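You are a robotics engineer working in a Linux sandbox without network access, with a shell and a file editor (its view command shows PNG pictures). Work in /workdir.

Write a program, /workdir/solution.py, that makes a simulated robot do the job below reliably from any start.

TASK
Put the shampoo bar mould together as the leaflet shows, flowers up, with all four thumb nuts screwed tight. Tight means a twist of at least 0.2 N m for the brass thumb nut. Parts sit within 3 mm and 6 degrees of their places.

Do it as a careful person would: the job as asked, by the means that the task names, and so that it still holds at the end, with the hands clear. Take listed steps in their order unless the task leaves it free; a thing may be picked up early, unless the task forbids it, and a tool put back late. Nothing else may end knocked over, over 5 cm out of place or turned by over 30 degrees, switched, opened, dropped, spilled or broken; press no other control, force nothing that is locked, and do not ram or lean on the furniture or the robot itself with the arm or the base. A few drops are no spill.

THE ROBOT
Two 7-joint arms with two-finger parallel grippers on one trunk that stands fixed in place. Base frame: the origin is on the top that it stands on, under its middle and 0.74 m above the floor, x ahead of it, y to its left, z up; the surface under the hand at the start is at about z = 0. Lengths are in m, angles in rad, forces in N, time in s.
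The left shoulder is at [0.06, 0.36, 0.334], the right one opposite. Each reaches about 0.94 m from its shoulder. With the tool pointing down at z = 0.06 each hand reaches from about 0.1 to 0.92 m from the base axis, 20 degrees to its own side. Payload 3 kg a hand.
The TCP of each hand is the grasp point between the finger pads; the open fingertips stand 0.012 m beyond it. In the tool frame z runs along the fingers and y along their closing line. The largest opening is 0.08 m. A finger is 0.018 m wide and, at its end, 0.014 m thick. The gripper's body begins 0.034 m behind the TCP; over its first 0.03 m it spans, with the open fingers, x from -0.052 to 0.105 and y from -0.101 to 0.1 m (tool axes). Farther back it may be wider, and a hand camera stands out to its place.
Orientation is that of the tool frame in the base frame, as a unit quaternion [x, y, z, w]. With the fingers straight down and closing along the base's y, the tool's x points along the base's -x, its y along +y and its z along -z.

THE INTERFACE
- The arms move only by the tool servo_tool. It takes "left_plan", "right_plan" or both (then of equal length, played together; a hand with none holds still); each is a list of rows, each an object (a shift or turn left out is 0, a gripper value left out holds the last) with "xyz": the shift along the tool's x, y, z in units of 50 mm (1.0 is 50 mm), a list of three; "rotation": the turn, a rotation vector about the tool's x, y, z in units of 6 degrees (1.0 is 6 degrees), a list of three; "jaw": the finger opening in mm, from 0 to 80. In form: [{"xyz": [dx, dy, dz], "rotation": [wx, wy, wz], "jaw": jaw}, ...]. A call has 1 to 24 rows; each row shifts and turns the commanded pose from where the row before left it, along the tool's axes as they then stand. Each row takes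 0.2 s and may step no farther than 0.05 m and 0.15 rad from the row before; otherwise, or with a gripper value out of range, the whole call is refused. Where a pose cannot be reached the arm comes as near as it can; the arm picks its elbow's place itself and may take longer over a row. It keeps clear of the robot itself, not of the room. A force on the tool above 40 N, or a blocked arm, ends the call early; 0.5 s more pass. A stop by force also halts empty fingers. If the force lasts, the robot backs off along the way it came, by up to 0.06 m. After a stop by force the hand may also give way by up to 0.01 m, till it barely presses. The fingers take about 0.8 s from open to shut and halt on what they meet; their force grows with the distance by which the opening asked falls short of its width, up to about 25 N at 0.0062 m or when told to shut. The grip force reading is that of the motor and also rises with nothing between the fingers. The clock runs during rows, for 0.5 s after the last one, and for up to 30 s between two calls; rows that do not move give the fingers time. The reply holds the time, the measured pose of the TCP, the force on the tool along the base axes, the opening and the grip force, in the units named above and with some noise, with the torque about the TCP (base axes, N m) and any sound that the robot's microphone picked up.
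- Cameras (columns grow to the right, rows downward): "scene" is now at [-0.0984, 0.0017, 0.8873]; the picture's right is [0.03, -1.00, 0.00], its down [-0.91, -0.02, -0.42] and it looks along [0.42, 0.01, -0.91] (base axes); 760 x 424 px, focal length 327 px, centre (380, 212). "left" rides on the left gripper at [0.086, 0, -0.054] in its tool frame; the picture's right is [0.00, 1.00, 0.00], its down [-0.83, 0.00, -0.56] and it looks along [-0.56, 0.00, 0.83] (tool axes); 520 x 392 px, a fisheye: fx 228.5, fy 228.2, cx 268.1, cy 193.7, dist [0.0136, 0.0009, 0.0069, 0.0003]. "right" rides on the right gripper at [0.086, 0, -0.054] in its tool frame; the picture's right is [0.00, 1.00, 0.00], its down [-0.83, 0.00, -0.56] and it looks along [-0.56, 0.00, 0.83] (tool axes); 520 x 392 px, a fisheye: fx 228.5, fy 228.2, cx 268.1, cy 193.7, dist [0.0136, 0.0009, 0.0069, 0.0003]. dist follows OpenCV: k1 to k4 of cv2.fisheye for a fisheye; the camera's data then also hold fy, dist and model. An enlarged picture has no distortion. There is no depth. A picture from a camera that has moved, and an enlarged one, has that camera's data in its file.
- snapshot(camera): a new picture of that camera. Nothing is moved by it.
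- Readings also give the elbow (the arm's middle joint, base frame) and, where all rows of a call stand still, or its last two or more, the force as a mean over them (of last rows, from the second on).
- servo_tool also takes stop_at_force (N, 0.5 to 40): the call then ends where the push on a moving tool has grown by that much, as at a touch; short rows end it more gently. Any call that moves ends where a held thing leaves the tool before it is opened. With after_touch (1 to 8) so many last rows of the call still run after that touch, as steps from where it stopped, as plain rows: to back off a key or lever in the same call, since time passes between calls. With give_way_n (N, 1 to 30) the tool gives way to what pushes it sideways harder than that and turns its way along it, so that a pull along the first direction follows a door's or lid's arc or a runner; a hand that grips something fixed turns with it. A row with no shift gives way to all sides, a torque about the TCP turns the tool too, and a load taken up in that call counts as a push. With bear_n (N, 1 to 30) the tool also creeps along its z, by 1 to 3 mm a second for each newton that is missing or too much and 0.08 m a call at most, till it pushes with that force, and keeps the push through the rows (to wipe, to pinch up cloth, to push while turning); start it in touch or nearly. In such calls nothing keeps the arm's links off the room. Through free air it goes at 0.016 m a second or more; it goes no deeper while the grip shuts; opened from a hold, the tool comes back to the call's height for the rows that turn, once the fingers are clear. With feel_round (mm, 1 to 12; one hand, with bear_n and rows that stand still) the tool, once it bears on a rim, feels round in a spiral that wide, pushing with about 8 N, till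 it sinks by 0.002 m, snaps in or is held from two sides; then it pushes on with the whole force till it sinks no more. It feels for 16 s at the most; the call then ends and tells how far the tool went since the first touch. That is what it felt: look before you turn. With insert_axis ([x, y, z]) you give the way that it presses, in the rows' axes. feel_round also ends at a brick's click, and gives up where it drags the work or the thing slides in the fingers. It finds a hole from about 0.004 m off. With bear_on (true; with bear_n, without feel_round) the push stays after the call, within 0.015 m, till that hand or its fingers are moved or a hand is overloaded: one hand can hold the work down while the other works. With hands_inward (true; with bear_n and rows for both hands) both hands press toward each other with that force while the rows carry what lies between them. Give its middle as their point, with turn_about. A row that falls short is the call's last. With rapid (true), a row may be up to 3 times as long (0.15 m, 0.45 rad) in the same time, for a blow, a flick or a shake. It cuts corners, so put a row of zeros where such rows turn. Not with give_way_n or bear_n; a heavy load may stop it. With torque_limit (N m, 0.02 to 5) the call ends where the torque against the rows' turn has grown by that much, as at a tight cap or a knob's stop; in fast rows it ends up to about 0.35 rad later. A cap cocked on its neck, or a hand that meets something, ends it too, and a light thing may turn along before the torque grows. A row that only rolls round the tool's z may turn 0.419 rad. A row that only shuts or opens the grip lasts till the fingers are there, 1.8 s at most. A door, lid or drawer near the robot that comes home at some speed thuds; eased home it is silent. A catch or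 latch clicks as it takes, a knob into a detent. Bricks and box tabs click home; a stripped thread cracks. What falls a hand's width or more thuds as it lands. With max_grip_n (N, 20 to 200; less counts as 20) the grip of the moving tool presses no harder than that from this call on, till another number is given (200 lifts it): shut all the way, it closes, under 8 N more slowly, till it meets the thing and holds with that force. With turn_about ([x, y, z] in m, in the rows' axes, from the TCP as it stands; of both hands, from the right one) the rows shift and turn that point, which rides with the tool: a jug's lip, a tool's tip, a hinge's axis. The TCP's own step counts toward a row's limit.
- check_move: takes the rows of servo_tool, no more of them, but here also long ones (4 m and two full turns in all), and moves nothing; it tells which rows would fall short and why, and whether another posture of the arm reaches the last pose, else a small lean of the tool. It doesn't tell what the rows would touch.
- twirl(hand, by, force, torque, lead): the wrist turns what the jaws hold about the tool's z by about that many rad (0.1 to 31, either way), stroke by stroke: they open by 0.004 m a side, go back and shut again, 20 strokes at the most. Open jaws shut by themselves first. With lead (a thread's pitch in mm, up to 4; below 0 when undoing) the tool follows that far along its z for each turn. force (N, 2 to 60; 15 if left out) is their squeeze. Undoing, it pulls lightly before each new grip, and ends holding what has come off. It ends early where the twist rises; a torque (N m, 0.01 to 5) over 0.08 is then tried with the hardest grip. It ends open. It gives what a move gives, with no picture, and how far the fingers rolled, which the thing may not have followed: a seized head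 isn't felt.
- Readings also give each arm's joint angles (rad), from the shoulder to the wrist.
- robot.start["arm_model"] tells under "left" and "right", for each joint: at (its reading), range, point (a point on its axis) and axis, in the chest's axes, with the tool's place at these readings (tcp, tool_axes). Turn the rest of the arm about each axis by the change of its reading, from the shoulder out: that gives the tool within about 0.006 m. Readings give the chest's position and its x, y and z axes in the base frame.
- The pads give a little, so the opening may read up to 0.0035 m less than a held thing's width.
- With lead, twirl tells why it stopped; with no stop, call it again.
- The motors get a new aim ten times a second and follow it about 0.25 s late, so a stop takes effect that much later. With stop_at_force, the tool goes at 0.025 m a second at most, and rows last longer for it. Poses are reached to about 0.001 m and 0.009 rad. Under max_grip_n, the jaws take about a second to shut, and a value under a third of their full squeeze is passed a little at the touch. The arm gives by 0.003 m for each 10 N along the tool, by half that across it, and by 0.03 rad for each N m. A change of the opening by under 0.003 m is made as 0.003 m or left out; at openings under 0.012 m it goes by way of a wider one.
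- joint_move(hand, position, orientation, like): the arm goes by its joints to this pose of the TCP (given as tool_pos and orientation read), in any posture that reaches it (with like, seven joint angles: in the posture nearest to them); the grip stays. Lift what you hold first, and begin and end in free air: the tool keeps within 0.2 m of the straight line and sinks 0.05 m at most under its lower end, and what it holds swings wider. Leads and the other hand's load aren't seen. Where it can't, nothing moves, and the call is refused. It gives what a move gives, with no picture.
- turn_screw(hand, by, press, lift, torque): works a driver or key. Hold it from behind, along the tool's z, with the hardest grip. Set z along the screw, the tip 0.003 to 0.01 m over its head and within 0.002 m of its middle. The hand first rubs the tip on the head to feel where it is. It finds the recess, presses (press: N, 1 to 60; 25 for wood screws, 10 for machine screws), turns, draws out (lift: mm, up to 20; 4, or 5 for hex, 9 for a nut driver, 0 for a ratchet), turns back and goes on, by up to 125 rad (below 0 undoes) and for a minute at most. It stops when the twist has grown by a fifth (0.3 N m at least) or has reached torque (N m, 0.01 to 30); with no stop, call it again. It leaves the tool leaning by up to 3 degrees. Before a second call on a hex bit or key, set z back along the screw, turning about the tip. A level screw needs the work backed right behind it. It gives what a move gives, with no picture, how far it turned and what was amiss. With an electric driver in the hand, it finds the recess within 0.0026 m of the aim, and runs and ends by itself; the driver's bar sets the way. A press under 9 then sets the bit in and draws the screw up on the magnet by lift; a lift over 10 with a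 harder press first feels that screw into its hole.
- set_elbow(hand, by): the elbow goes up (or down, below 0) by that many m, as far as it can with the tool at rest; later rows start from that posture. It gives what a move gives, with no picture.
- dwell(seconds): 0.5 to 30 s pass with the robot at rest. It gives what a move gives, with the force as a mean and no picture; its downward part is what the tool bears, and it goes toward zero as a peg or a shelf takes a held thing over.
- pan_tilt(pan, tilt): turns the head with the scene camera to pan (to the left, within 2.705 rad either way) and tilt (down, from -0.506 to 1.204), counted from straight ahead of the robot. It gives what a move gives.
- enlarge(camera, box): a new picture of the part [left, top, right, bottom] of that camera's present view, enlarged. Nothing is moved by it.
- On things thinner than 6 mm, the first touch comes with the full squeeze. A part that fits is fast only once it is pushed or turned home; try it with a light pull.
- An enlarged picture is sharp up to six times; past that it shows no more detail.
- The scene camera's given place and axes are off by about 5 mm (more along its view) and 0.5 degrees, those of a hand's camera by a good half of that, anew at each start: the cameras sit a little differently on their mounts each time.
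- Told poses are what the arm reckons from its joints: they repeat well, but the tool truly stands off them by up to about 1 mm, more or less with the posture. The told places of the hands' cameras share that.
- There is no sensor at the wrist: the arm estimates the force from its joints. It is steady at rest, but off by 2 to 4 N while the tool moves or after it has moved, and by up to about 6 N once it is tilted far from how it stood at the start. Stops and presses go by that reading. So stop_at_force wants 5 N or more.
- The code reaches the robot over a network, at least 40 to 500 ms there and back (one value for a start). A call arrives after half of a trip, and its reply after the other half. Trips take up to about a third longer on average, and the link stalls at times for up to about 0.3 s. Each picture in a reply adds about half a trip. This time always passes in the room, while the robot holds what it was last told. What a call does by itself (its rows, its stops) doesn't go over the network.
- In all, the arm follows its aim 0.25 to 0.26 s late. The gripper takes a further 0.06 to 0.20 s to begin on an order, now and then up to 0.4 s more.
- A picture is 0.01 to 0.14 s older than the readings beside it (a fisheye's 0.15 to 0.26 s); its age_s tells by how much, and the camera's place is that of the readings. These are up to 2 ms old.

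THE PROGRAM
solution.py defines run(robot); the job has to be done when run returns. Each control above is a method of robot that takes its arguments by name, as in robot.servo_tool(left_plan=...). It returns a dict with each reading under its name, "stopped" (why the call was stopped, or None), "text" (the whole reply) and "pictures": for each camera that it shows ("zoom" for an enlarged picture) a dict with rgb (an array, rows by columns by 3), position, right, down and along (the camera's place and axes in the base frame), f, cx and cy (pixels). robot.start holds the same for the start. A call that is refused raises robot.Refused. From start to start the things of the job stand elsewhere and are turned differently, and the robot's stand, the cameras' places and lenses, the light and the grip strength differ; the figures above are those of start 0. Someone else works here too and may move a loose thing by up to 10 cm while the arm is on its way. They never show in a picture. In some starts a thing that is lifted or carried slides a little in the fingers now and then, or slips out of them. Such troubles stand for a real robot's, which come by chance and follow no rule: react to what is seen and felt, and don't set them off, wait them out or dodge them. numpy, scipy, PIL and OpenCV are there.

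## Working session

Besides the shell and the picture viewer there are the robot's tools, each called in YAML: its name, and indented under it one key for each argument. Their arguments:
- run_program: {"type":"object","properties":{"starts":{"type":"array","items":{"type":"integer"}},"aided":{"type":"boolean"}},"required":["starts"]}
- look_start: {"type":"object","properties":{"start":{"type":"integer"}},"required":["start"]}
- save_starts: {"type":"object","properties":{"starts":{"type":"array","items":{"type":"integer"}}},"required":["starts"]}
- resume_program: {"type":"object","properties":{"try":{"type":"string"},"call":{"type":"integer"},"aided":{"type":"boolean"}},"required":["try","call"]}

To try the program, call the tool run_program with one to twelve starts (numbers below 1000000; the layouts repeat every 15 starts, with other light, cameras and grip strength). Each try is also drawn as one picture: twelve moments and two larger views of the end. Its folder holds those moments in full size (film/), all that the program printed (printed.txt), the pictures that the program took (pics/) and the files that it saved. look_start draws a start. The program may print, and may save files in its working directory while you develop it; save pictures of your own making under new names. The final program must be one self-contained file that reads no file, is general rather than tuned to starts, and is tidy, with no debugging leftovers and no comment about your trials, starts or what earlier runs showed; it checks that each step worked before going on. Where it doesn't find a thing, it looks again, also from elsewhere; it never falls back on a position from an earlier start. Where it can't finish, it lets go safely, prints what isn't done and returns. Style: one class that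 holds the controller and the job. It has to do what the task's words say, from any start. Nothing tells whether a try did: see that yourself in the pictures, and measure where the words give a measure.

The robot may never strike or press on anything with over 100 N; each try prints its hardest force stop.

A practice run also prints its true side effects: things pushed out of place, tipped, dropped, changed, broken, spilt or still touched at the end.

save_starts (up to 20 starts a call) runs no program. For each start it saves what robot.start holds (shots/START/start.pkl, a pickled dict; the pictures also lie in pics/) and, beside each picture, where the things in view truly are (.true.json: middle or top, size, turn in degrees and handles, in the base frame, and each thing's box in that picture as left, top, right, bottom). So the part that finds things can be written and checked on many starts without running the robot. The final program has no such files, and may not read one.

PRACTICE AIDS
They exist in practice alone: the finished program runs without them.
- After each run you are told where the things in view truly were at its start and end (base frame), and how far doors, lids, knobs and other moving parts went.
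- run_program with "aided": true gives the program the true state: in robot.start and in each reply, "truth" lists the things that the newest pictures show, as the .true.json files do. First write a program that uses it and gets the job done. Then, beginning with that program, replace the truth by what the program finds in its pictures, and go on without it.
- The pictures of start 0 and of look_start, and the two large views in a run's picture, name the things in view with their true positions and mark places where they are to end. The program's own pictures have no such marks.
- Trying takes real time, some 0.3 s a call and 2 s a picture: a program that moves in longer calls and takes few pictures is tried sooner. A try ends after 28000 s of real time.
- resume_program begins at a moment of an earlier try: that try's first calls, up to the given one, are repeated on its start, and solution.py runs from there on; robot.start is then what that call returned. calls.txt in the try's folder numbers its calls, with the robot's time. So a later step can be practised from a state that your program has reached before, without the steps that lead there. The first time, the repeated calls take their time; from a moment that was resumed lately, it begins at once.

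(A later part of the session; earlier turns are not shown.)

run_program:
  starts: [150,152,155,156,157,158,159,160,161,162,163,164]
  aided: true

```text
start 150: the program ran to its end; ended at 701 s after 324 calls; force stops 0; side effects: none; picture: runs/022_start150/film.png
truly, at the start (base frame, m): mould base middle [0.307, 0.104, 0.053], turned 167.0 degrees; flower plate middle [0.428, -0.07, 0.013], turned 0.0 degrees; short wall middle [0.368, 0.372, 0.034], turned 0.0 degrees; long wall middle [0.368, 0.28, 0.031], turned 0.0 degrees; short divider middle [0.428, -0.205, 0.026], turned 0.0 degrees; clamp bar middle [0.458, 0.498, 0.014], turned -18.0 degrees; flower plate middle [0.428, -0.148, 0.013], turned 0.0 degrees; short wall middle [0.368, 0.418, 0.034], turned 0.0 degrees; long wall middle [0.368, 0.326, 0.031], turned 0.0 degrees; short divider middle [0.428, -0.252, 0.026], turned 0.0 degrees; clamp bar middle [0.308, -0.15, 0.014], turned -90.0 degrees; long divider middle [0.493, 0.11, 0.031], turned -90.0 degrees; brass thumb nut middle [0.269, -0.045, 0.015], turned -5.0 degrees; brass thumb nut middle [0.121, -0.136, 0.007], turned 20.0 degrees; brass thumb nut middle [0.24, -0.32, 0.007], turned 108.0 degrees; brass thumb nut middle [0.125, -0.241, 0.007], turned 83.0 degrees
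truly, at the end (base frame, m): mould base middle [0.307, 0.104, 0.053], turned 167.0 degrees; flower plate middle [0.301, 0.078, 0.033], turned 167.0 degrees; short wall middle [0.224, 0.124, 0.048], turned -103.0 degrees; long wall middle [0.293, 0.048, 0.051], turned -13.0 degrees; short divider middle [0.428, -0.205, 0.026], turned 0.0 degrees; clamp bar middle [0.458, 0.498, 0.014], turned -18.0 degrees; flower plate middle [0.313, 0.131, 0.033], turned 166.0 degrees; short wall middle [0.39, 0.085, 0.049], turned 77.0 degrees; long wall middle [0.367, 0.311, 0.014], turned -3.0 degrees; short divider middle [0.428, -0.252, 0.026], turned 0.0 degrees; clamp bar middle [0.308, -0.15, 0.014], turned -90.0 degrees; long divider middle [0.493, 0.11, 0.031], turned -90.0 degrees; brass thumb nut middle [0.269, -0.045, 0.015], turned -5.0 degrees; brass thumb nut middle [0.121, -0.136, 0.007], turned 20.0 degrees; brass thumb nut middle [0.24, -0.32, 0.007], turned 108.0 degrees; brass thumb nut middle [0.125, -0.241, 0.007], turned 83.0 degrees
mishap at call 167 fill long wall : the arm was held up on its way
mishap at call 199 fill long wall : no long wall is found that can be taken
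mishap at call 230 fill long wall : no long wall is found that can be taken
mishap at call 261 fill long wall : no long wall is found that can be taken
mishap at call 292 fill long wall : no long wall is found that can be taken
mishap at call 323 fill long wall : no long wall is found that can be taken
Stopped, as no long wall is found that can be taken. Not done: fit a long wall; fit a long divider; fit a short divider; fit a short divider; fit a clamp bar; fit a clamp bar; fit a thumb nut; run down a thumb nut; fit a thumb nut; tighten a thumb nut; tighten a thumb nut; fit a thumb nut; run down a thumb nut; fit a thumb nut; tighten a thumb nut; tighten a thumb nut
fitted 5 calls 324 views 133 time 700.6

start 152: the program ran to its end; ended at 1045 s after 657 calls; force stops 0; side effects: none; picture: runs/022_start152/film.png
truly, at the start (base frame, m): mould base middle [0.283, 0.11, 0.053], turned -90.0 degrees; flower plate middle [0.378, -0.07, 0.013], turned 0.0 degrees; short wall middle [0.318, 0.372, 0.034], turned 0.0 degrees; long wall middle [0.318, 0.28, 0.031], turned 0.0 degrees; short divider middle [0.378, -0.205, 0.026], turned 0.0 degrees; clamp bar middle [0.318, 0.468, 0.014], turned 0.0 degrees; flower plate middle [0.378, -0.148, 0.013], turned 0.0 degrees; short wall middle [0.318, 0.418, 0.034], turned 0.0 degrees; long wall middle [0.318, 0.326, 0.031], turned 0.0 degrees; short divider middle [0.378, -0.252, 0.026], turned 0.0 degrees; clamp bar middle [0.232, -0.133, 0.014], turned -83.0 degrees; long divider middle [0.443, 0.11, 0.031], turned -90.0 degrees; brass thumb nut middle [0.117, -0.011, 0.007], turned 167.0 degrees; brass thumb nut middle [0.111, -0.101, 0.007], turned -30.0 degrees; brass thumb nut middle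 [0.195, -0.315, 0.007], turned 115.0 degrees; brass thumb nut middle [0.248, -0.319, 0.007], turned -174.0 degrees
truly, at the end (base frame, m): mould base middle [0.282, 0.109, 0.053], turned -91.0 degrees; flower plate middle [0.255, 0.11, 0.033], turned -91.0 degrees; short wall middle [0.283, 0.195, 0.049], turned -1.0 degrees; long wall middle [0.34, 0.108, 0.051], turned 89.0 degrees; short divider middle [0.282, 0.136, 0.056], turned -1.0 degrees; clamp bar middle [0.281, 0.009, 0.08], turned -1.0 degrees; flower plate middle [0.308, 0.109, 0.033], turned 89.0 degrees; short wall middle [0.28, 0.024, 0.049], turned -1.0 degrees; long wall middle [0.224, 0.11, 0.051], turned -91.0 degrees; short divider middle [0.281, 0.082, 0.056], turned 179.0 degrees; clamp bar middle [0.284, 0.209, 0.08], turned -1.0 degrees; long divider middle [0.282, 0.109, 0.051], turned -91.0 degrees; brass thumb nut middle [0.207, 0.211, 0.093], turned 116.0 degrees; brass thumb nut middle [0.359, 0.208, 0.093], turned -39.0 degrees; brass thumb nut middle [0.356, 0.008, 0.093], turned -150.0 degrees; brass thumb nut middle [0.204, 0.011, 0.093], turned 42.0 degrees
mishap at call 34 fill flower plate : the flower plate isn't where it was
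mishap at call 219 fill long divider : the long divider doesn't go in
fitted 15 calls 657 views 176 time 1044.8

start 155: the program ran to its end; ended at 965 s after 593 calls; force stops 0; side effects: none; picture: runs/022_start155/film.png
truly, at the start (base frame, m): mould base middle [0.291, 0.049, 0.053], turned -99.0 degrees; flower plate middle [0.428, -0.12, 0.013], turned 0.0 degrees; short wall middle [0.368, 0.322, 0.034], turned 0.0 degrees; long wall middle [0.368, 0.23, 0.031], turned 0.0 degrees; short divider middle [0.428, -0.255, 0.026], turned 0.0 degrees; clamp bar middle [0.401, 0.451, 0.014], turned -5.0 degrees; flower plate middle [0.428, -0.198, 0.013], turned 0.0 degrees; short wall middle [0.368, 0.368, 0.034], turned 0.0 degrees; long wall middle [0.368, 0.276, 0.031], turned 0.0 degrees; short divider middle [0.428, -0.302, 0.026], turned 0.0 degrees; clamp bar middle [0.308, -0.2, 0.014], turned -90.0 degrees; long divider middle [0.493, 0.06, 0.031], turned -90.0 degrees; brass thumb nut middle [0.246, -0.11, 0.015], turned -90.0 degrees; brass thumb nut middle [0.172, -0.134, 0.007], turned 0.0 degrees; brass thumb nut middle [0.279, -0.339, 0.015], turned 39.0 degrees; brass thumb nut middle [0.119, -0.213, 0.007], turned 18.0 degrees
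truly, at the end (base frame, m): mould base middle [0.292, 0.048, 0.053], turned -99.0 degrees; flower plate middle [0.319, 0.043, 0.033], turned 81.0 degrees; short wall middle [0.28, -0.036, 0.049], turned -9.0 degrees; long wall middle [0.235, 0.057, 0.051], turned 81.0 degrees; short divider middle [0.289, 0.021, 0.056], turned -9.0 degrees; clamp bar middle [0.278, -0.051, 0.081], turned -9.0 degrees; flower plate middle [0.266, 0.051, 0.033], turned 81.0 degrees; short wall middle [0.306, 0.132, 0.049], turned -9.0 degrees; long wall middle [0.35, 0.039, 0.051], turned -99.0 degrees; short divider middle [0.297, 0.074, 0.056], turned 171.0 degrees; clamp bar middle [0.308, 0.146, 0.08], turned -9.0 degrees; long divider middle [0.293, 0.048, 0.051], turned -99.0 degrees; brass thumb nut middle [0.383, 0.135, 0.093], turned -165.0 degrees; brass thumb nut middle [0.352, -0.063, 0.093], turned 94.0 degrees; brass thumb nut middle [0.202, -0.04, 0.094], turned 108.0 degrees; brass thumb nut middle [0.232, 0.158, 0.093], turned 41.0 degrees
fitted 15 calls 593 views 160 time 965.2

start 156: the program ran to its end; ended at 1340 s after 638 calls; force stops 0; side effects: none; picture: runs/022_start156/film.png
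truly, at the start (base frame, m): mould base middle [0.29, 0.124, 0.053], turned 167.0 degrees; flower plate middle [0.428, -0.07, 0.013], turned 0.0 degrees; short wall middle [0.368, 0.372, 0.034], turned 0.0 degrees; long wall middle [0.368, 0.28, 0.031], turned 0.0 degrees; short divider middle [0.428, -0.205, 0.026], turned 0.0 degrees; clamp bar middle [0.436, 0.521, 0.01], turned 0.0 degrees; flower plate middle [0.428, -0.148, 0.013], turned 0.0 degrees; short wall middle [0.368, 0.418, 0.034], turned 0.0 degrees; long wall middle [0.368, 0.326, 0.031], turned 0.0 degrees; short divider middle [0.428, -0.252, 0.026], turned 0.0 degrees; clamp bar middle [0.308, -0.15, 0.014], turned -90.0 degrees; long divider middle [0.493, 0.11, 0.031], turned -90.0 degrees; brass thumb nut middle [0.209, -0.064, 0.015], turned -67.0 degrees; brass thumb nut middle [0.246, -0.12, 0.015], turned -90.0 degrees; brass thumb nut middle [0.154, -0.183, 0.007], turned -39.0 degrees; brass thumb nut middle [0.247, -0.323, 0.007], turned -64.0 degrees
truly, at the end (base frame, m): mould base middle [0.291, 0.123, 0.053], turned 166.0 degrees; flower plate middle [0.285, 0.097, 0.033], turned 166.0 degrees; short wall middle [0.209, 0.144, 0.049], turned -104.0 degrees; long wall middle [0.278, 0.067, 0.051], turned 166.0 degrees; short divider middle [0.266, 0.129, 0.056], turned 76.0 degrees; clamp bar middle [0.389, 0.099, 0.08], turned 76.0 degrees; flower plate middle [0.298, 0.149, 0.033], turned 166.0 degrees; short wall middle [0.374, 0.102, 0.049], turned 76.0 degrees; long wall middle [0.306, 0.179, 0.051], turned -14.0 degrees; short divider middle [0.318, 0.116, 0.056], turned -104.0 degrees; clamp bar middle [0.195, 0.148, 0.08], turned -104.0 degrees; long divider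 middle [0.292, 0.123, 0.051], turned -14.0 degrees; brass thumb nut middle [0.176, 0.074, 0.093], turned 74.0 degrees; brass thumb nut middle [0.213, 0.221, 0.093], turned 25.0 degrees; brass thumb nut middle [0.37, 0.025, 0.093], turned -53.0 degrees; brass thumb nut middle [0.407, 0.172, 0.093], turned 132.0 degrees
mishap at call 253 fill clamp bar : the hand was held up on its way
fitted 15 calls 638 views 173 time 1339.3

start 157: the program ran to its end; ended at 1272 s after 820 calls; force stops 0; side effects: none; picture: runs/022_start157/film.png
truly, at the start (base frame, m): mould base middle [0.274, 0.1, 0.053], turned 18.0 degrees; flower plate middle [0.428, -0.07, 0.013], turned 0.0 degrees; short wall middle [0.368, 0.372, 0.034], turned 0.0 degrees; long wall middle [0.368, 0.28, 0.031], turned 0.0 degrees; short divider middle [0.428, -0.205, 0.026], turned 0.0 degrees; clamp bar middle [0.458, 0.509, 0.014], turned -8.0 degrees; flower plate middle [0.428, -0.148, 0.013], turned 0.0 degrees; short wall middle [0.368, 0.418, 0.034], turned 0.0 degrees; long wall middle [0.368, 0.326, 0.031], turned 0.0 degrees; short divider middle [0.428, -0.252, 0.026], turned 0.0 degrees; clamp bar middle [0.316, -0.132, 0.014], turned 93.0 degrees; long divider middle [0.493, 0.11, 0.031], turned -90.0 degrees; brass thumb nut middle [0.246, -0.06, 0.015], turned -90.0 degrees; brass thumb nut middle [0.13, -0.102, 0.007], turned -17.0 degrees; brass thumb nut middle [0.311, -0.299, 0.009], turned -103.0 degrees; brass thumb nut middle [0.239, -0.324, 0.007], turned 79.0 degrees
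truly, at the end (base frame, m): mould base middle [0.261, 0.185, 0.052], turned -24.0 degrees; flower plate middle [0.251, 0.16, 0.032], turned -23.0 degrees; short wall middle [0.183, 0.218, 0.046], turned -114.0 degrees; long wall middle [0.284, 0.238, 0.051], turned -23.0 degrees; short divider middle [0.237, 0.195, 0.054], turned -114.0 degrees; clamp bar middle [0.351, 0.146, 0.081], turned -114.0 degrees; flower plate middle [0.272, 0.209, 0.032], turned 156.0 degrees; short wall middle [0.339, 0.151, 0.049], turned 66.0 degrees; long wall middle [0.238, 0.131, 0.05], turned -23.0 degrees; short divider middle [0.286, 0.174, 0.055], turned -114.0 degrees; clamp bar middle [0.169, 0.224, 0.078], turned -114.0 degrees; long divider middle [0.262, 0.184, 0.05], turned -24.0 degrees; brass thumb nut middle [0.199, 0.294, 0.091], turned -116.0 degrees; brass thumb nut middle [0.138, 0.155, 0.09], turned -7.0 degrees; brass thumb nut middle [0.382, 0.214, 0.095], turned -167.0 degrees; brass thumb nut middle [0.321, 0.075, 0.094], turned 129.0 degrees
mishap at call 37 fill flower plate : the hand was held up on its way
mishap at call 77 fill flower plate : the arm was held up on its way
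mishap at call 159 fill long wall : the hand was held up on its way
mishap at call 660 screw thumb nut : the base isn't where it was
mishap at call 689 screw thumb nut : the base isn't where it was
mishap at call 718 screw thumb nut : the base isn't where it was
mishap at call 733 screw thumb nut : the base isn't where it was
mishap at call 762 screw thumb nut : the base isn't where it was
mishap at call 805 screw thumb nut : the hand was held up at a thumb nut
mishap at call 820 screw thumb nut : the base isn't where it was
QUIT too many mishaps
fitted 15 calls 820 views 243 time 1272.2

start 158: the program ran to its end; ended at 1078 s after 674 calls; force stops 0; side effects: none; picture: runs/022_start158/film.png
truly, at the start (base frame, m): mould base middle [0.333, 0.01, 0.053], turned -90.0 degrees; flower plate middle [0.428, -0.17, 0.013], turned 0.0 degrees; short wall middle [0.368, 0.272, 0.034], turned 0.0 degrees; long wall middle [0.368, 0.18, 0.031], turned 0.0 degrees; short divider middle [0.428, -0.305, 0.026], turned 0.0 degrees; clamp bar middle [0.412, 0.408, 0.014], turned -167.0 degrees; flower plate middle [0.428, -0.248, 0.013], turned 0.0 degrees; short wall middle [0.368, 0.318, 0.034], turned 0.0 degrees; long wall middle [0.368, 0.226, 0.031], turned 0.0 degrees; short divider middle [0.428, -0.352, 0.026], turned 0.0 degrees; clamp bar middle [0.308, -0.25, 0.014], turned -90.0 degrees; long divider middle [0.493, 0.01, 0.031], turned -90.0 degrees; brass thumb nut middle [0.088, -0.1, 0.007], turned 100.0 degrees; brass thumb nut middle [0.219, -0.24, 0.015], turned -93.0 degrees; brass thumb nut middle [0.199, -0.377, 0.009], turned -9.0 degrees; brass thumb nut middle [0.249, -0.291, 0.015], turned -83.0 degrees
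truly, at the end (base frame, m): mould base middle [0.331, 0.009, 0.053], turned -91.0 degrees; flower plate middle [0.357, 0.008, 0.033], turned -91.0 degrees; short wall middle [0.332, 0.094, 0.049], turned 179.0 degrees; long wall middle [0.272, 0.009, 0.051], turned 89.0 degrees; short divider middle [0.329, -0.018, 0.056], turned 180.0 degrees; clamp bar middle [0.33, -0.091, 0.08], turned 179.0 degrees; flower plate middle [0.303, 0.009, 0.033], turned -91.0 degrees; short wall middle [0.329, -0.076, 0.049], turned -1.0 degrees; long wall middle [0.389, 0.008, 0.051], turned 89.0 degrees; short divider middle [0.33, 0.036, 0.056], turned 180.0 degrees; clamp bar middle [0.332, 0.109, 0.08], turned 179.0 degrees; long divider middle [0.33, 0.009, 0.051], turned -91.0 degrees; brass thumb nut middle [0.253, -0.09, 0.093], turned -102.0 degrees; brass thumb nut middle [0.256, 0.11, 0.093], turned -157.0 degrees; brass thumb nut middle [0.405, -0.092, 0.093], turned -101.0 degrees; brass thumb nut middle [0.408, 0.108, 0.093], turned 98.0 degrees
mishap at call 221 fill short divider : the short divider doesn't go in
mishap at call 260 fill short divider : the short divider doesn't go in
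fitted 15 calls 674 views 189 time 1078.4

start 159: the program ran to its end; ended at 1266 s after 744 calls; force stops 1, the hardest at 40 N; side effects: none; picture: runs/022_start159/film.png
truly, at the start (base frame, m): mould base middle [0.316, 0.115, 0.053], turned 1.0 degrees; flower plate middle [0.428, -0.07, 0.013], turned 0.0 degrees; short wall middle [0.368, 0.372, 0.034], turned 0.0 degrees; long wall middle [0.401, 0.299, 0.031], turned 179.0 degrees; short divider middle [0.428, -0.205, 0.026], turned 0.0 degrees; clamp bar middle [0.356, 0.516, 0.013], turned 51.0 degrees; flower plate middle [0.428, -0.148, 0.013], turned 0.0 degrees; short wall middle [0.368, 0.418, 0.034], turned 0.0 degrees; long wall middle [0.368, 0.326, 0.031], turned 0.0 degrees; short divider middle [0.428, -0.252, 0.026], turned 0.0 degrees; clamp bar middle [0.308, -0.15, 0.014], turned -90.0 degrees; long divider middle [0.493, 0.11, 0.031], turned -90.0 degrees; brass thumb nut middle [0.119, 0.036, 0.007], turned 65.0 degrees; brass thumb nut middle [0.063, -0.12, 0.007], turned 49.0 degrees; brass thumb nut middle [0.113, -0.209, 0.007], turned -11.0 degrees; brass thumb nut middle [0.305, -0.323, 0.007], turned 29.0 degrees
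truly, at the end (base frame, m): mould base middle [0.313, 0.116, 0.053], turned 2.0 degrees; flower plate middle [0.313, 0.09, 0.033], turned 2.0 degrees; short wall middle [0.227, 0.114, 0.049], turned -88.0 degrees; long wall middle [0.314, 0.058, 0.051], turned -178.0 degrees; short divider middle [0.285, 0.116, 0.056], turned 92.0 degrees; clamp bar middle [0.412, 0.12, 0.08], turned -88.0 degrees; flower plate middle [0.312, 0.144, 0.033], turned 2.0 degrees; short wall middle [0.397, 0.119, 0.049], turned -88.0 degrees; long wall middle [0.31, 0.174, 0.051], turned 2.0 degrees; short divider middle [0.339, 0.117, 0.056], turned -88.0 degrees; clamp bar middle [0.212, 0.113, 0.08], turned -88.0 degrees; long divider middle [0.312, 0.116, 0.051], turned -178.0 degrees; brass thumb nut middle [0.21, 0.189, 0.093], turned -33.0 degrees; brass thumb nut middle [0.41, 0.195, 0.093], turned 147.0 degrees; brass thumb nut middle [0.415, 0.043, 0.093], turned -4.0 degrees; brass thumb nut middle [0.215, 0.037, 0.093], turned 159.0 degrees
mishap at call 58 fill flower plate : the hand was held up on its way
mishap at call 250 fill long divider : the long divider doesn't go in
mishap at call 289 fill long divider : the long divider doesn't go in
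mishap at call 567 fill thumb nut : the hand was held up on its way
fitted 15 calls 744 views 204 time 1266.3

start 160: the program ran to its end; ended at 1096 s after 601 calls; force stops 0; side effects: none; picture: runs/022_start160/film.png
truly, at the start (base frame, m): mould base middle [0.333, 0.01, 0.053], turned -90.0 degrees; flower plate middle [0.428, -0.17, 0.013], turned 0.0 degrees; short wall middle [0.368, 0.272, 0.034], turned 0.0 degrees; long wall middle [0.39, 0.18, 0.031], turned -171.0 degrees; short divider middle [0.428, -0.305, 0.026], turned 0.0 degrees; clamp bar middle [0.399, 0.393, 0.014], turned 156.0 degrees; flower plate middle [0.428, -0.248, 0.013], turned 0.0 degrees; short wall middle [0.368, 0.318, 0.034], turned 0.0 degrees; long wall middle [0.368, 0.226, 0.031], turned 0.0 degrees; short divider middle [0.428, -0.352, 0.026], turned 0.0 degrees; clamp bar middle [0.308, -0.25, 0.014], turned -90.0 degrees; long divider middle [0.493, 0.01, 0.031], turned -90.0 degrees; brass thumb nut middle [0.268, -0.156, 0.015], turned 83.0 degrees; brass thumb nut middle [0.135, -0.187, 0.007], turned 175.0 degrees; brass thumb nut middle [0.258, -0.399, 0.009], turned -140.0 degrees; brass thumb nut middle [0.27, -0.309, 0.015], turned 166.0 degrees
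truly, at the end (base frame, m): mould base middle [0.333, 0.007, 0.053], turned -91.0 degrees; flower plate middle [0.305, 0.008, 0.033], turned -91.0 degrees; short wall middle [0.335, 0.092, 0.049], turned 179.0 degrees; long wall middle [0.391, 0.005, 0.051], turned -91.0 degrees; short divider middle [0.333, 0.033, 0.056], turned -1.0 degrees; clamp bar middle [0.33, -0.092, 0.08], turned -1.0 degrees; flower plate middle [0.359, 0.006, 0.033], turned -91.0 degrees; short wall middle [0.331, -0.078, 0.049], turned -1.0 degrees; long wall middle [0.275, 0.008, 0.051], turned 89.0 degrees; short divider middle [0.332, -0.021, 0.056], turned -1.0 degrees; clamp bar middle [0.334, 0.107, 0.08], turned -2.0 degrees; long divider middle [0.333, 0.006, 0.051], turned -91.0 degrees; brass thumb nut middle [0.254, -0.091, 0.093], turned 20.0 degrees; brass thumb nut middle [0.411, 0.105, 0.093], turned -131.0 degrees; brass thumb nut middle [0.406, -0.095, 0.093], turned -95.0 degrees; brass thumb nut middle [0.259, 0.109, 0.093], turned 166.0 degrees
mishap at call 504 fill thumb nut : the hand was held up on its way
fitted 15 calls 601 views 162 time 1096.1

start 161: the program ran to its end; ended at 607 s after 448 calls; force stops 0; side effects: mo nut0 is still touched; picture: runs/022_start161/film.png
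truly, at the start (base frame, m): mould base middle [0.301, 0.125, 0.053], turned -8.0 degrees; flower plate middle [0.438, -0.074, 0.013], turned 0.0 degrees; short wall middle [0.38, 0.369, 0.034], turned 0.0 degrees; long wall middle [0.379, 0.277, 0.031], turned 0.0 degrees; short divider middle [0.437, -0.209, 0.026], turned 0.0 degrees; clamp bar middle [0.468, 0.502, 0.014], turned 161.0 degrees; flower plate middle [0.437, -0.152, 0.013], turned 0.0 degrees; short wall middle [0.38, 0.415, 0.034], turned 0.0 degrees; long wall middle [0.379, 0.323, 0.031], turned 0.0 degrees; short divider middle [0.437, -0.256, 0.026], turned 0.0 degrees; clamp bar middle [0.317, -0.153, 0.014], turned -90.0 degrees; long divider middle [0.503, 0.106, 0.031], turned -90.0 degrees; brass thumb nut middle [0.299, -0.027, 0.015], turned -128.0 degrees; brass thumb nut middle [0.192, -0.1, 0.007], turned 158.0 degrees; brass thumb nut middle [0.28, -0.164, 0.015], turned -96.0 degrees; brass thumb nut middle [0.2, -0.165, 0.007], turned 92.0 degrees
truly, at the end (base frame, m): mould base middle [0.301, 0.124, 0.053], turned -8.0 degrees; flower plate middle [0.297, 0.098, 0.033], turned 172.0 degrees; short wall middle [0.217, 0.137, 0.048], turned -98.0 degrees; long wall middle [0.293, 0.067, 0.051], turned -8.0 degrees; short divider middle [0.275, 0.129, 0.055], turned 82.0 degrees; clamp bar middle [0.201, 0.138, 0.079], turned -98.0 degrees; flower plate middle [0.304, 0.152, 0.033], turned -8.0 degrees; short wall middle [0.385, 0.113, 0.05], turned 82.0 degrees; long wall middle [0.309, 0.182, 0.052], turned -8.0 degrees; short divider middle [0.328, 0.121, 0.056], turned -98.0 degrees; clamp bar middle [0.399, 0.109, 0.082], turned -98.0 degrees; long divider middle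 [0.302, 0.125, 0.051], turned 172.0 degrees; brass thumb nut middle [0.538, -0.386, 0.592], turned 116.0 degrees; brass thumb nut middle [0.192, -0.1, 0.007], turned 158.0 degrees; brass thumb nut middle [0.19, 0.062, 0.095], turned -45.0 degrees; brass thumb nut middle [0.2, -0.165, 0.007], turned 92.0 degrees
mishap at call 32 fill flower plate : the flower plate isn't where it was
mishap at call 96 fill flower plate : the arm was held up on its way
mishap at call 290 fill clamp bar : the hand was held up on its way
mishap at call 389 fill thumb nut : the hand was held up on its way
mishap at call 423 fill thumb nut : the thumb nut isn't seen in the hand
mishap at call 432 fill thumb nut : the thumb nut isn't seen in the hand
mishap at call 438 fill thumb nut : no thumb nut is found that can be taken
mishap at call 443 fill thumb nut : no thumb nut is found that can be taken
mishap at call 448 fill thumb nut : no thumb nut is found that can be taken
Stopped, as no thumb nut is found that can be taken. Not done: fit a thumb nut; tighten a thumb nut; tighten a thumb nut; fit a thumb nut; run down a thumb nut; fit a thumb nut; tighten a thumb nut; tighten a thumb nut
fitted 12 calls 448 views 147 time 602.0

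start 162: the program ran to its end; ended at 1178 s after 575 calls; force stops 0; side effects: none; picture: runs/022_start162/film.png
truly, at the start (base frame, m): mould base middle [0.333, 0.11, 0.053], turned -90.0 degrees; flower plate middle [0.428, -0.07, 0.013], turned 0.0 degrees; short wall middle [0.368, 0.372, 0.034], turned 0.0 degrees; long wall middle [0.368, 0.28, 0.031], turned 0.0 degrees; short divider middle [0.428, -0.205, 0.026], turned 0.0 degrees; clamp bar middle [0.368, 0.468, 0.014], turned 0.0 degrees; flower plate middle [0.428, -0.148, 0.013], turned 0.0 degrees; short wall middle [0.368, 0.418, 0.034], turned 0.0 degrees; long wall middle [0.368, 0.326, 0.031], turned 0.0 degrees; short divider middle [0.428, -0.252, 0.026], turned 0.0 degrees; clamp bar middle [0.308, -0.15, 0.014], turned -90.0 degrees; long divider middle [0.493, 0.11, 0.031], turned -90.0 degrees; brass thumb nut middle [0.163, 0.019, 0.007], turned 158.0 degrees; brass thumb nut middle [0.245, -0.097, 0.015], turned -44.0 degrees; brass thumb nut middle [0.199, -0.254, 0.009], turned -53.0 degrees; brass thumb nut middle [0.273, -0.32, 0.007], turned -60.0 degrees
truly, at the end (base frame, m): mould base middle [0.329, 0.111, 0.053], turned -89.0 degrees; flower plate middle [0.302, 0.111, 0.033], turned -89.0 degrees; short wall middle [0.327, 0.197, 0.049], turned 1.0 degrees; long wall middle [0.271, 0.11, 0.051], turned 91.0 degrees; short divider middle [0.328, 0.139, 0.056], turned -179.0 degrees; clamp bar middle [0.331, 0.012, 0.08], turned 1.0 degrees; flower plate middle [0.356, 0.113, 0.033], turned 91.0 degrees; short wall middle [0.331, 0.027, 0.049], turned 1.0 degrees; long wall middle [0.387, 0.113, 0.051], turned -89.0 degrees; short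 divider middle [0.33, 0.085, 0.056], turned 1.0 degrees; clamp bar middle [0.327, 0.212, 0.08], turned 1.0 degrees; long divider middle [0.329, 0.112, 0.051], turned -89.0 degrees; brass thumb nut middle [0.251, 0.21, 0.093], turned 120.0 degrees; brass thumb nut middle [0.403, 0.213, 0.093], turned -129.0 degrees; brass thumb nut middle [0.407, 0.013, 0.093], turned -149.0 degrees; brass thumb nut middle [0.255, 0.01, 0.093], turned -173.0 degrees
fitted 15 calls 575 views 155 time 1177.7

start 163: the program ran to its end; ended at 567 s after 347 calls; force stops 0; side effects: none; picture: runs/022_start163/film.png
truly, at the start (base frame, m): mould base middle [0.314, 0.12, 0.053], turned -26.0 degrees; flower plate middle [0.428, -0.07, 0.013], turned 0.0 degrees; short wall middle [0.368, 0.372, 0.034], turned 0.0 degrees; long wall middle [0.368, 0.28, 0.031], turned 0.0 degrees; short divider middle [0.428, -0.205, 0.026], turned 0.0 degrees; clamp bar middle [0.368, 0.468, 0.014], turned 0.0 degrees; flower plate middle [0.428, -0.148, 0.013], turned 0.0 degrees; short wall middle [0.368, 0.418, 0.034], turned 0.0 degrees; long wall middle [0.368, 0.326, 0.031], turned 0.0 degrees; short divider middle [0.428, -0.252, 0.026], turned 0.0 degrees; clamp bar middle [0.308, -0.15, 0.014], turned -90.0 degrees; long divider middle [0.493, 0.11, 0.031], turned -90.0 degrees; brass thumb nut middle [0.12, 0.007, 0.007], turned -177.0 degrees; brass thumb nut middle [0.244, -0.106, 0.015], turned -168.0 degrees; brass thumb nut middle [0.242, -0.226, 0.015], turned 79.0 degrees; brass thumb nut middle [0.096, -0.159, 0.007], turned 34.0 degrees
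truly, at the end (base frame, m): mould base middle [0.314, 0.12, 0.053], turned -26.0 degrees; flower plate middle [0.302, 0.096, 0.033], turned -26.0 degrees; short wall middle [0.238, 0.158, 0.049], turned 64.0 degrees; long wall middle [0.34, 0.172, 0.051], turned -27.0 degrees; short divider middle [0.428, -0.205, 0.026], turned 0.0 degrees; clamp bar middle [0.368, 0.468, 0.014], turned 0.0 degrees; flower plate middle [0.326, 0.144, 0.033], turned 154.0 degrees; short wall middle [0.39, 0.082, 0.049], turned -116.0 degrees; long wall middle [0.288, 0.068, 0.051], turned 154.0 degrees; short divider middle [0.428, -0.252, 0.026], turned 0.0 degrees; clamp bar middle [0.308, -0.15, 0.014], turned -90.0 degrees; long divider middle [0.359, 0.31, 0.031], turned -45.0 degrees; brass thumb nut middle [0.12, 0.007, 0.007], turned -177.0 degrees; brass thumb nut middle [0.244, -0.106, 0.015], turned -168.0 degrees; brass thumb nut middle [0.242, -0.226, 0.015], turned 79.0 degrees; brass thumb nut middle [0.096, -0.159, 0.007], turned 34.0 degrees
mishap at call 199 fill long divider : the long divider doesn't go in
mishap at call 240 fill long divider : the long divider doesn't go in
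mishap at call 269 fill long divider : the long divider can't be fitted as it is held
mishap at call 297 fill long divider : the long divider can't be fitted as it is held
mishap at call 329 fill long divider : the long divider can't be fitted as it is held
mishap at call 338 fill long divider : the long divider can't be fitted as it is held
Stopped, as the long divider can't be fitted as it is held. Not done: fit a long divider; fit a short divider; fit a short divider; fit a clamp bar; fit a clamp bar; fit a thumb nut; run down a thumb nut; fit a thumb nut; tighten a thumb nut; tighten a thumb nut; fit a thumb nut; run down a thumb nut; fit a thumb nut; tighten a thumb nut; tighten a thumb nut
fitted 6 calls 347 views 113 time 566.7

start 164: the program ran to its end; ended at 975 s after 621 calls; force stops 0; side effects: none; picture: runs/022_start164/film.png
truly, at the start (base frame, m): mould base middle [0.321, 0.132, 0.053], turned -163.0 degrees; flower plate middle [0.428, -0.07, 0.013], turned 0.0 degrees; short wall middle [0.368, 0.372, 0.034], turned 0.0 degrees; long wall middle [0.368, 0.28, 0.031], turned 0.0 degrees; short divider middle [0.428, -0.205, 0.026], turned 0.0 degrees; clamp bar middle [0.416, 0.516, 0.013], turned -10.0 degrees; flower plate middle [0.428, -0.148, 0.013], turned 0.0 degrees; short wall middle [0.368, 0.418, 0.034], turned 0.0 degrees; long wall middle [0.357, 0.306, 0.031], turned 180.0 degrees; short divider middle [0.428, -0.252, 0.026], turned 0.0 degrees; clamp bar middle [0.233, -0.11, 0.014], turned 177.0 degrees; long divider middle [0.493, 0.11, 0.031], turned -90.0 degrees; brass thumb nut middle [0.125, 0.001, 0.007], turned -98.0 degrees; brass thumb nut middle [0.198, -0.152, 0.009], turned 90.0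 degrees; brass thumb nut middle [0.144, -0.198, 0.007], turned 68.0 degrees; brass thumb nut middle [0.294, -0.238, 0.015], turned -159.0 degrees
truly, at the end (base frame, m): mould base middle [0.32, 0.131, 0.053], turned -163.0 degrees; flower plate middle [0.328, 0.105, 0.033], turned -163.0 degrees; short wall middle [0.401, 0.157, 0.049], turned -73.0 degrees; long wall middle [0.337, 0.076, 0.051], turned 17.0 degrees; short divider middle [0.345, 0.14, 0.056], turned 107.0 degrees; clamp bar middle [0.415, 0.161, 0.08], turned -73.0 degrees; flower plate middle [0.312, 0.157, 0.033], turned -163.0 degrees; short wall middle [0.239, 0.106, 0.049], turned -73.0 degrees; long wall middle [0.303, 0.187, 0.051], turned 17.0 degrees; short divider middle [0.294, 0.123, 0.056], turned 107.0 degrees; clamp bar middle [0.224, 0.101, 0.08], turned -73.0 degrees; long divider middle [0.32, 0.131, 0.051], turned -162.0 degrees; brass thumb nut middle [0.202, 0.174, 0.093], turned -61.0 degrees; brass thumb nut middle [0.438, 0.088, 0.093], turned 66.0 degrees; brass thumb nut middle [0.393, 0.233, 0.093], turned 111.0 degrees; brass thumb nut middle [0.247, 0.029, 0.093], turned -50.0 degrees
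mishap at call 32 fill flower plate : the flower plate isn't where it was
fitted 15 calls 621 views 164 time 975.4
```

```bash
cd /workdir; grep -n "DONE\|MISHAP" runs/022_start157/log.txt | cut -c1-170; grep -h "^## " runs/022_start157/log.txt | cut -c1-130
```

```text
70:DONE set_up  fitted 0 call 27 t 35 real 156 s
86:MISHAP the hand was held up on its way [([0.428, -0.07, 0.013], 0.0, 0), ([0.428, -0.148, 0.013], 0.0, 0)]
167:DONE fill flower plate fitted 1 call 64 t 100 real 268 s
186:MISHAP the arm was held up on its way [([0.282, 0.074, 0.033], 18.0, 0), ([0.428, -0.148, 0.013], 0.0, 0)]
268:DONE fill flower plate fitted 2 call 106 t 166 real 260 s
310:DONE fill short wall fitted 3 call 127 t 196 real 147 s
350:DONE fill short wall fitted 4 call 148 t 223 real 120 s
365:MISHAP the hand was held up on its way [([0.368, 0.28, 0.031], 0.0, 0), ([0.368, 0.326, 0.031], 0.0, 0)]
437:DONE fill long wall fitted 5 call 186 t 277 real 192 s
470:DONE fill long wall fitted 6 call 208 t 306 real 132 s
502:DONE fill long divider fitted 7 call 229 t 332 real 130 s
540:DONE fill short divider fitted 8 call 250 t 362 real 149 s
583:DONE fill short divider fitted 9 call 275 t 395 real 164 s
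617:DONE fill clamp bar fitted 10 call 297 t 424 real 109 s
654:DONE fill clamp bar fitted 11 call 318 t 451 real 101 s
701:DONE fill thumb nut fitted 12 call 345 t 485 real 129 s
730:DONE screw thumb nut fitted 12 call 365 t 545 real 338 s
801:DONE fill thumb nut fitted 13 call 405 t 593 real 269 s
853:DONE screw thumb nut fitted 13 call 446 t 684 real 660 s
890:DONE screw thumb nut fitted 13 call 476 t 728 real 332 s
961:DONE fill thumb nut fitted 14 call 520 t 784 real 321 s
990:DONE screw thumb nut fitted 14 call 540 t 842 real 341 s
1091:DONE fill thumb nut fitted 15 call 611 t 937 real 437 s
1149:MISHAP the base isn't where it was [([0.145, 0.221, 0.09], -96.0, 1), ([0.134, 0.069, 0.09], 12.0, 1), ([0.344, 0.206, 0.094], -139.0, 1), ([0.333, 0.055, 0.095], -1
1181:MISHAP the base isn't where it was [([0.149, 0.235, 0.09], -101.0, 1), ([0.126, 0.085, 0.09], 8.0, 1), ([0.346, 0.206, 0.094], -148.0, 1), ([0.324, 0.055, 0.095], -1
1212:MISHAP the base isn't where it was [([0.153, 0.241, 0.09], -103.0, 1), ([0.123, 0.092, 0.09], 5.0, 1), ([0.349, 0.202, 0.094], -152.0, 1), ([0.32, 0.053, 0.095], -14
1229:MISHAP the base isn't where it was [([0.157, 0.245, 0.09], -105.0, 1), ([0.124, 0.096, 0.09], 3.0, 1), ([0.352, 0.201, 0.094], -154.0, 1), ([0.319, 0.053, 0.095], -1
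1260:MISHAP the base isn't where it was [([0.163, 0.249, 0.091], -107.0, 1), ([0.124, 0.102, 0.09], 1.0, 1), ([0.356, 0.198, 0.094], -157.0, 1), ([0.317, 0.051, 0.095], -
1295:DONE screw thumb nut fitted 15 call 793 t 1221 real 1704 s
1312:MISHAP the hand was held up at a thumb nut [([0.166, 0.253, 0.091], -108.0, 1), ([0.123, 0.107, 0.09], 0.0, 1), ([0.358, 0.197, 0.094], -160.0, 1), ([0.315, 0.051, 0
1330:MISHAP the base isn't where it was [([0.199, 0.294, 0.091], -116.0, 1), ([0.138, 0.155, 0.09], -7.0, 1), ([0.382, 0.214, 0.095], -167.0, 1), ([0.321, 0.075, 0.094], 
1331:DONE screw thumb nut fitted 15 call 820 t 1272 real 309 s
## free t 658 nut [0.153, 0.147, 0.091] -133.0 [0.084, 0.099] bar 1 [0.072, 0.085] base [17.0]
## met t 664 nut [0.153, 0.147, 0.091] 111.0 [0.084, 0.098] bar 1 [0.072, 0.085] base [17.0]
## met t 674 nut [0.153, 0.148, 0.091] -74.0 [0.083, 0.098] bar 1 [0.071, 0.085] base [16.0]
## met t 681 nut [0.153, 0.147, 0.091] -76.0 [0.083, 0.098] bar 1 [0.071, 0.085] base [17.0]
## free t 703 nut [0.198, 0.001, 0.092] 161.0 [0.084, 0.099] bar 1 [0.071, 0.085] base [17.0]
## met t 712 nut [0.197, 0.002, 0.091] 32.0 [0.084, 0.098] bar 1 [0.071, 0.084] base [17.0]
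## met t 719 nut [0.195, 0.003, 0.091] 32.0 [0.084, 0.098] bar 1 [0.071, 0.084] base [16.0]
## met t 726 nut [0.196, 0.002, 0.091] 32.0 [0.084, 0.098] bar 1 [0.071, 0.084] base [16.0]
## free t 997 nut [0.344, 0.207, 0.095] 42.0 [0.088, 0.102] bar 1 [0.074, 0.087] base [17.0]
## free t 1008 nut [0.344, 0.207, 0.094] 168.0 [0.087, 0.101] bar 1 [0.074, 0.087] base [17.0]
## free t 1017 nut [0.344, 0.207, 0.094] -68.0 [0.086, 0.101] bar 1 [0.074, 0.089] base [17.0]
## met t 1025 nut [0.345, 0.205, 0.094] -135.0 [0.086, 0.101] bar 1 [0.074, 0.088] base [-5.0]
## met t 1032 nut [0.344, 0.206, 0.094] -137.0 [0.086, 0.101] bar 1 [0.074, 0.088] base [-4.0]
## met t 1038 nut [0.344, 0.206, 0.094] -139.0 [0.086, 0.101] bar 1 [0.074, 0.088] base [-4.0]
## met t 1065 nut [0.348, 0.204, 0.094] -144.0 [0.086, 0.101] bar 1 [0.075, 0.088] base [-7.0]
## met t 1072 nut [0.347, 0.204, 0.094] -146.0 [0.087, 0.101] bar 1 [0.075, 0.088] base [-8.0]
## met t 1079 nut [0.346, 0.206, 0.094] -148.0 [0.087, 0.101] bar 1 [0.075, 0.088] base [-8.0]
## met t 1104 nut [0.347, 0.206, 0.094] -149.0 [0.087, 0.101] bar 1 [0.075, 0.088] base [-9.0]
## met t 1111 nut [0.347, 0.205, 0.094] -149.0 [0.087, 0.101] bar 1 [0.075, 0.088] base [-9.0]
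## met t 1118 nut [0.349, 0.202, 0.094] -152.0 [0.087, 0.101] bar 1 [0.075, 0.088] base [-11.0]
## met t 1167 nut [0.354, 0.2, 0.094] -155.0 [0.087, 0.101] bar 1 [0.075, 0.088] base [-13.0]
## met t 1174 nut [0.353, 0.2, 0.094] -156.0 [0.087, 0.101] bar 1 [0.075, 0.088] base [-13.0]
## met t 1180 nut [0.356, 0.198, 0.094] -157.0 [0.087, 0.102] bar 1 [0.075, 0.088] base [-15.0]
## met t 1205 nut [0.36, 0.195, 0.094] -159.0 [0.087, 0.102] bar 1 [0.075, 0.088] base [-17.0]
## met t 1212 nut [0.358, 0.197, 0.094] -160.0 [0.087, 0.102] bar 1 [0.075, 0.088] base [-16.0]
## met t 1218 nut [0.358, 0.197, 0.094] -160.0 [0.087, 0.102] bar 1 [0.075, 0.088] base [-16.0]
```

```bash
cd /workdir && for s in 152 155 156 158 159 160 162 164; do echo == $s; grep -h "^## \|DONE screw" runs/022_start$s/log.txt | python -c "
import sys,re
out=''
for l in sys.stdin:
    if l.startswith('DONE'): 
        if out: print('  ',out)
        out=''; continue
    m=re.match(r'## (\w+) t \d+ nut \[.*?\] (\S+) \[(\S+),.*base \[(.*)\]',l); out+=' %s:%s(%s,b%s)'%(m[1][0],m[2][:-2],m[3][-2:],m[4][:-2])
"; done
```

```text
== 152
    m:-102(87,b-91) f:24(86,b-91) m:-36(86,b-91) m:-37(86,b-91) m:-39(86,b-91)
    m:112(87,b-91) f:1(87,b-91) m:-112(87,b-91) m:142(86,b-91) m:116(86,b-91)
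    f:-149(87,b-91) f:-18(87,b-91) m:-145(86,b-91) m:-148(86,b-91) m:-150(86,b-91)
    m:57(87,b-91) m:-155(87,b-91) m:42(86,b-91)
== 155
    m:129(88,b-98) m:-108(87,b-98) m:109(87,b-98)
    f:-29(87,b-98) m:107(86,b-98) m:94(86,b-98) m:93(86,b-98)
    f:66(87,b-99) f:-172(87,b-99) m:41(86,b-99) m:39(86,b-99) m:41(86,b-99)
    m:-118(87,b-99) m:-164(86,b-99) m:-165(86,b-99)
== 156
    f:36(87,b166) f:-82(87,b166) f:157(87,b166) f:40(86,b166) m:29(86,b166) m:27(86,b166) m:26(86,b166)
    f:-165(86,b166) m:74(86,b166) m:74(86,b166) m:74(86,b166)
    f:-54(87,b166) m:136(86,b166) m:134(86,b166) m:132(86,b166)
    f:-136(87,b166) m:51(87,b166) m:-53(86,b166) m:-53(86,b166)
== 158
    f:169(86,b-90) m:101(86,b-90) m:100(86,b-90) m:99(86,b-90)
    f:-35(87,b-90) m:-157(86,b-90) m:-157(86,b-90) m:-157(86,b-90)
    f:65(87,b-91) m:-96(86,b-91) m:-99(86,b-91) m:-101(86,b-91)
    f:163(87,b-91) m:-70(86,b-91) m:-102(86,b-91) m:-102(86,b-91)
== 159
    f:-104(87,b1) f:20(86,b2) m:-29(86,b2) m:-31(86,b1) m:-33(86,b1)
    f:41(87,b1) f:177(86,b1) m:158(86,b1) m:158(86,b1) m:158(86,b1)
    f:-77(87,b2) m:150(86,b2) m:148(86,b2) m:147(86,b2)
    m:-90(87,b2) m:44(86,b2) m:-4(86,b2)
== 160
    f:86(87,b-90) m:-119(86,b-90) m:-129(86,b-90) m:-130(86,b-90)
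    f:49(87,b-90) f:-179(87,b-91) m:167(86,b-91) m:167(86,b-91) m:166(86,b-91)
    f:55(87,b-91) m:-93(86,b-91) m:-94(86,b-91) m:-95(86,b-91)
    m:50(86,b-91) m:20(86,b-91) m:20(86,b-91)
== 162
    f:42(87,b-89) m:-126(86,b-89) m:-127(86,b-89) m:-129(86,b-89)
    f:-165(87,b-89) m:120(86,b-89) m:120(86,b-89) m:120(86,b-89)
    f:-144(87,b-89) m:98(87,b-89) m:-122(86,b-89) m:-149(86,b-89)
    f:117(87,b-89) f:-118(87,b-89) m:-173(86,b-89) m:-172(86,b-89) m:-173(86,b-89)
== 164
    f:147(87,b-162) m:-55(86,b-162) m:-58(86,b-162) m:-60(86,b-162)
    f:-135(87,b-162) m:-8(86,b-162) m:-50(86,b-162) m:-50(86,b-162)
    f:-8(87,b-162) m:128(86,b-162) m:113(86,b-162) m:111(86,b-162)
    f:-127(87,b-163) m:136(86,b-163) m:66(86,b-163) m:66(86,b-163)
```

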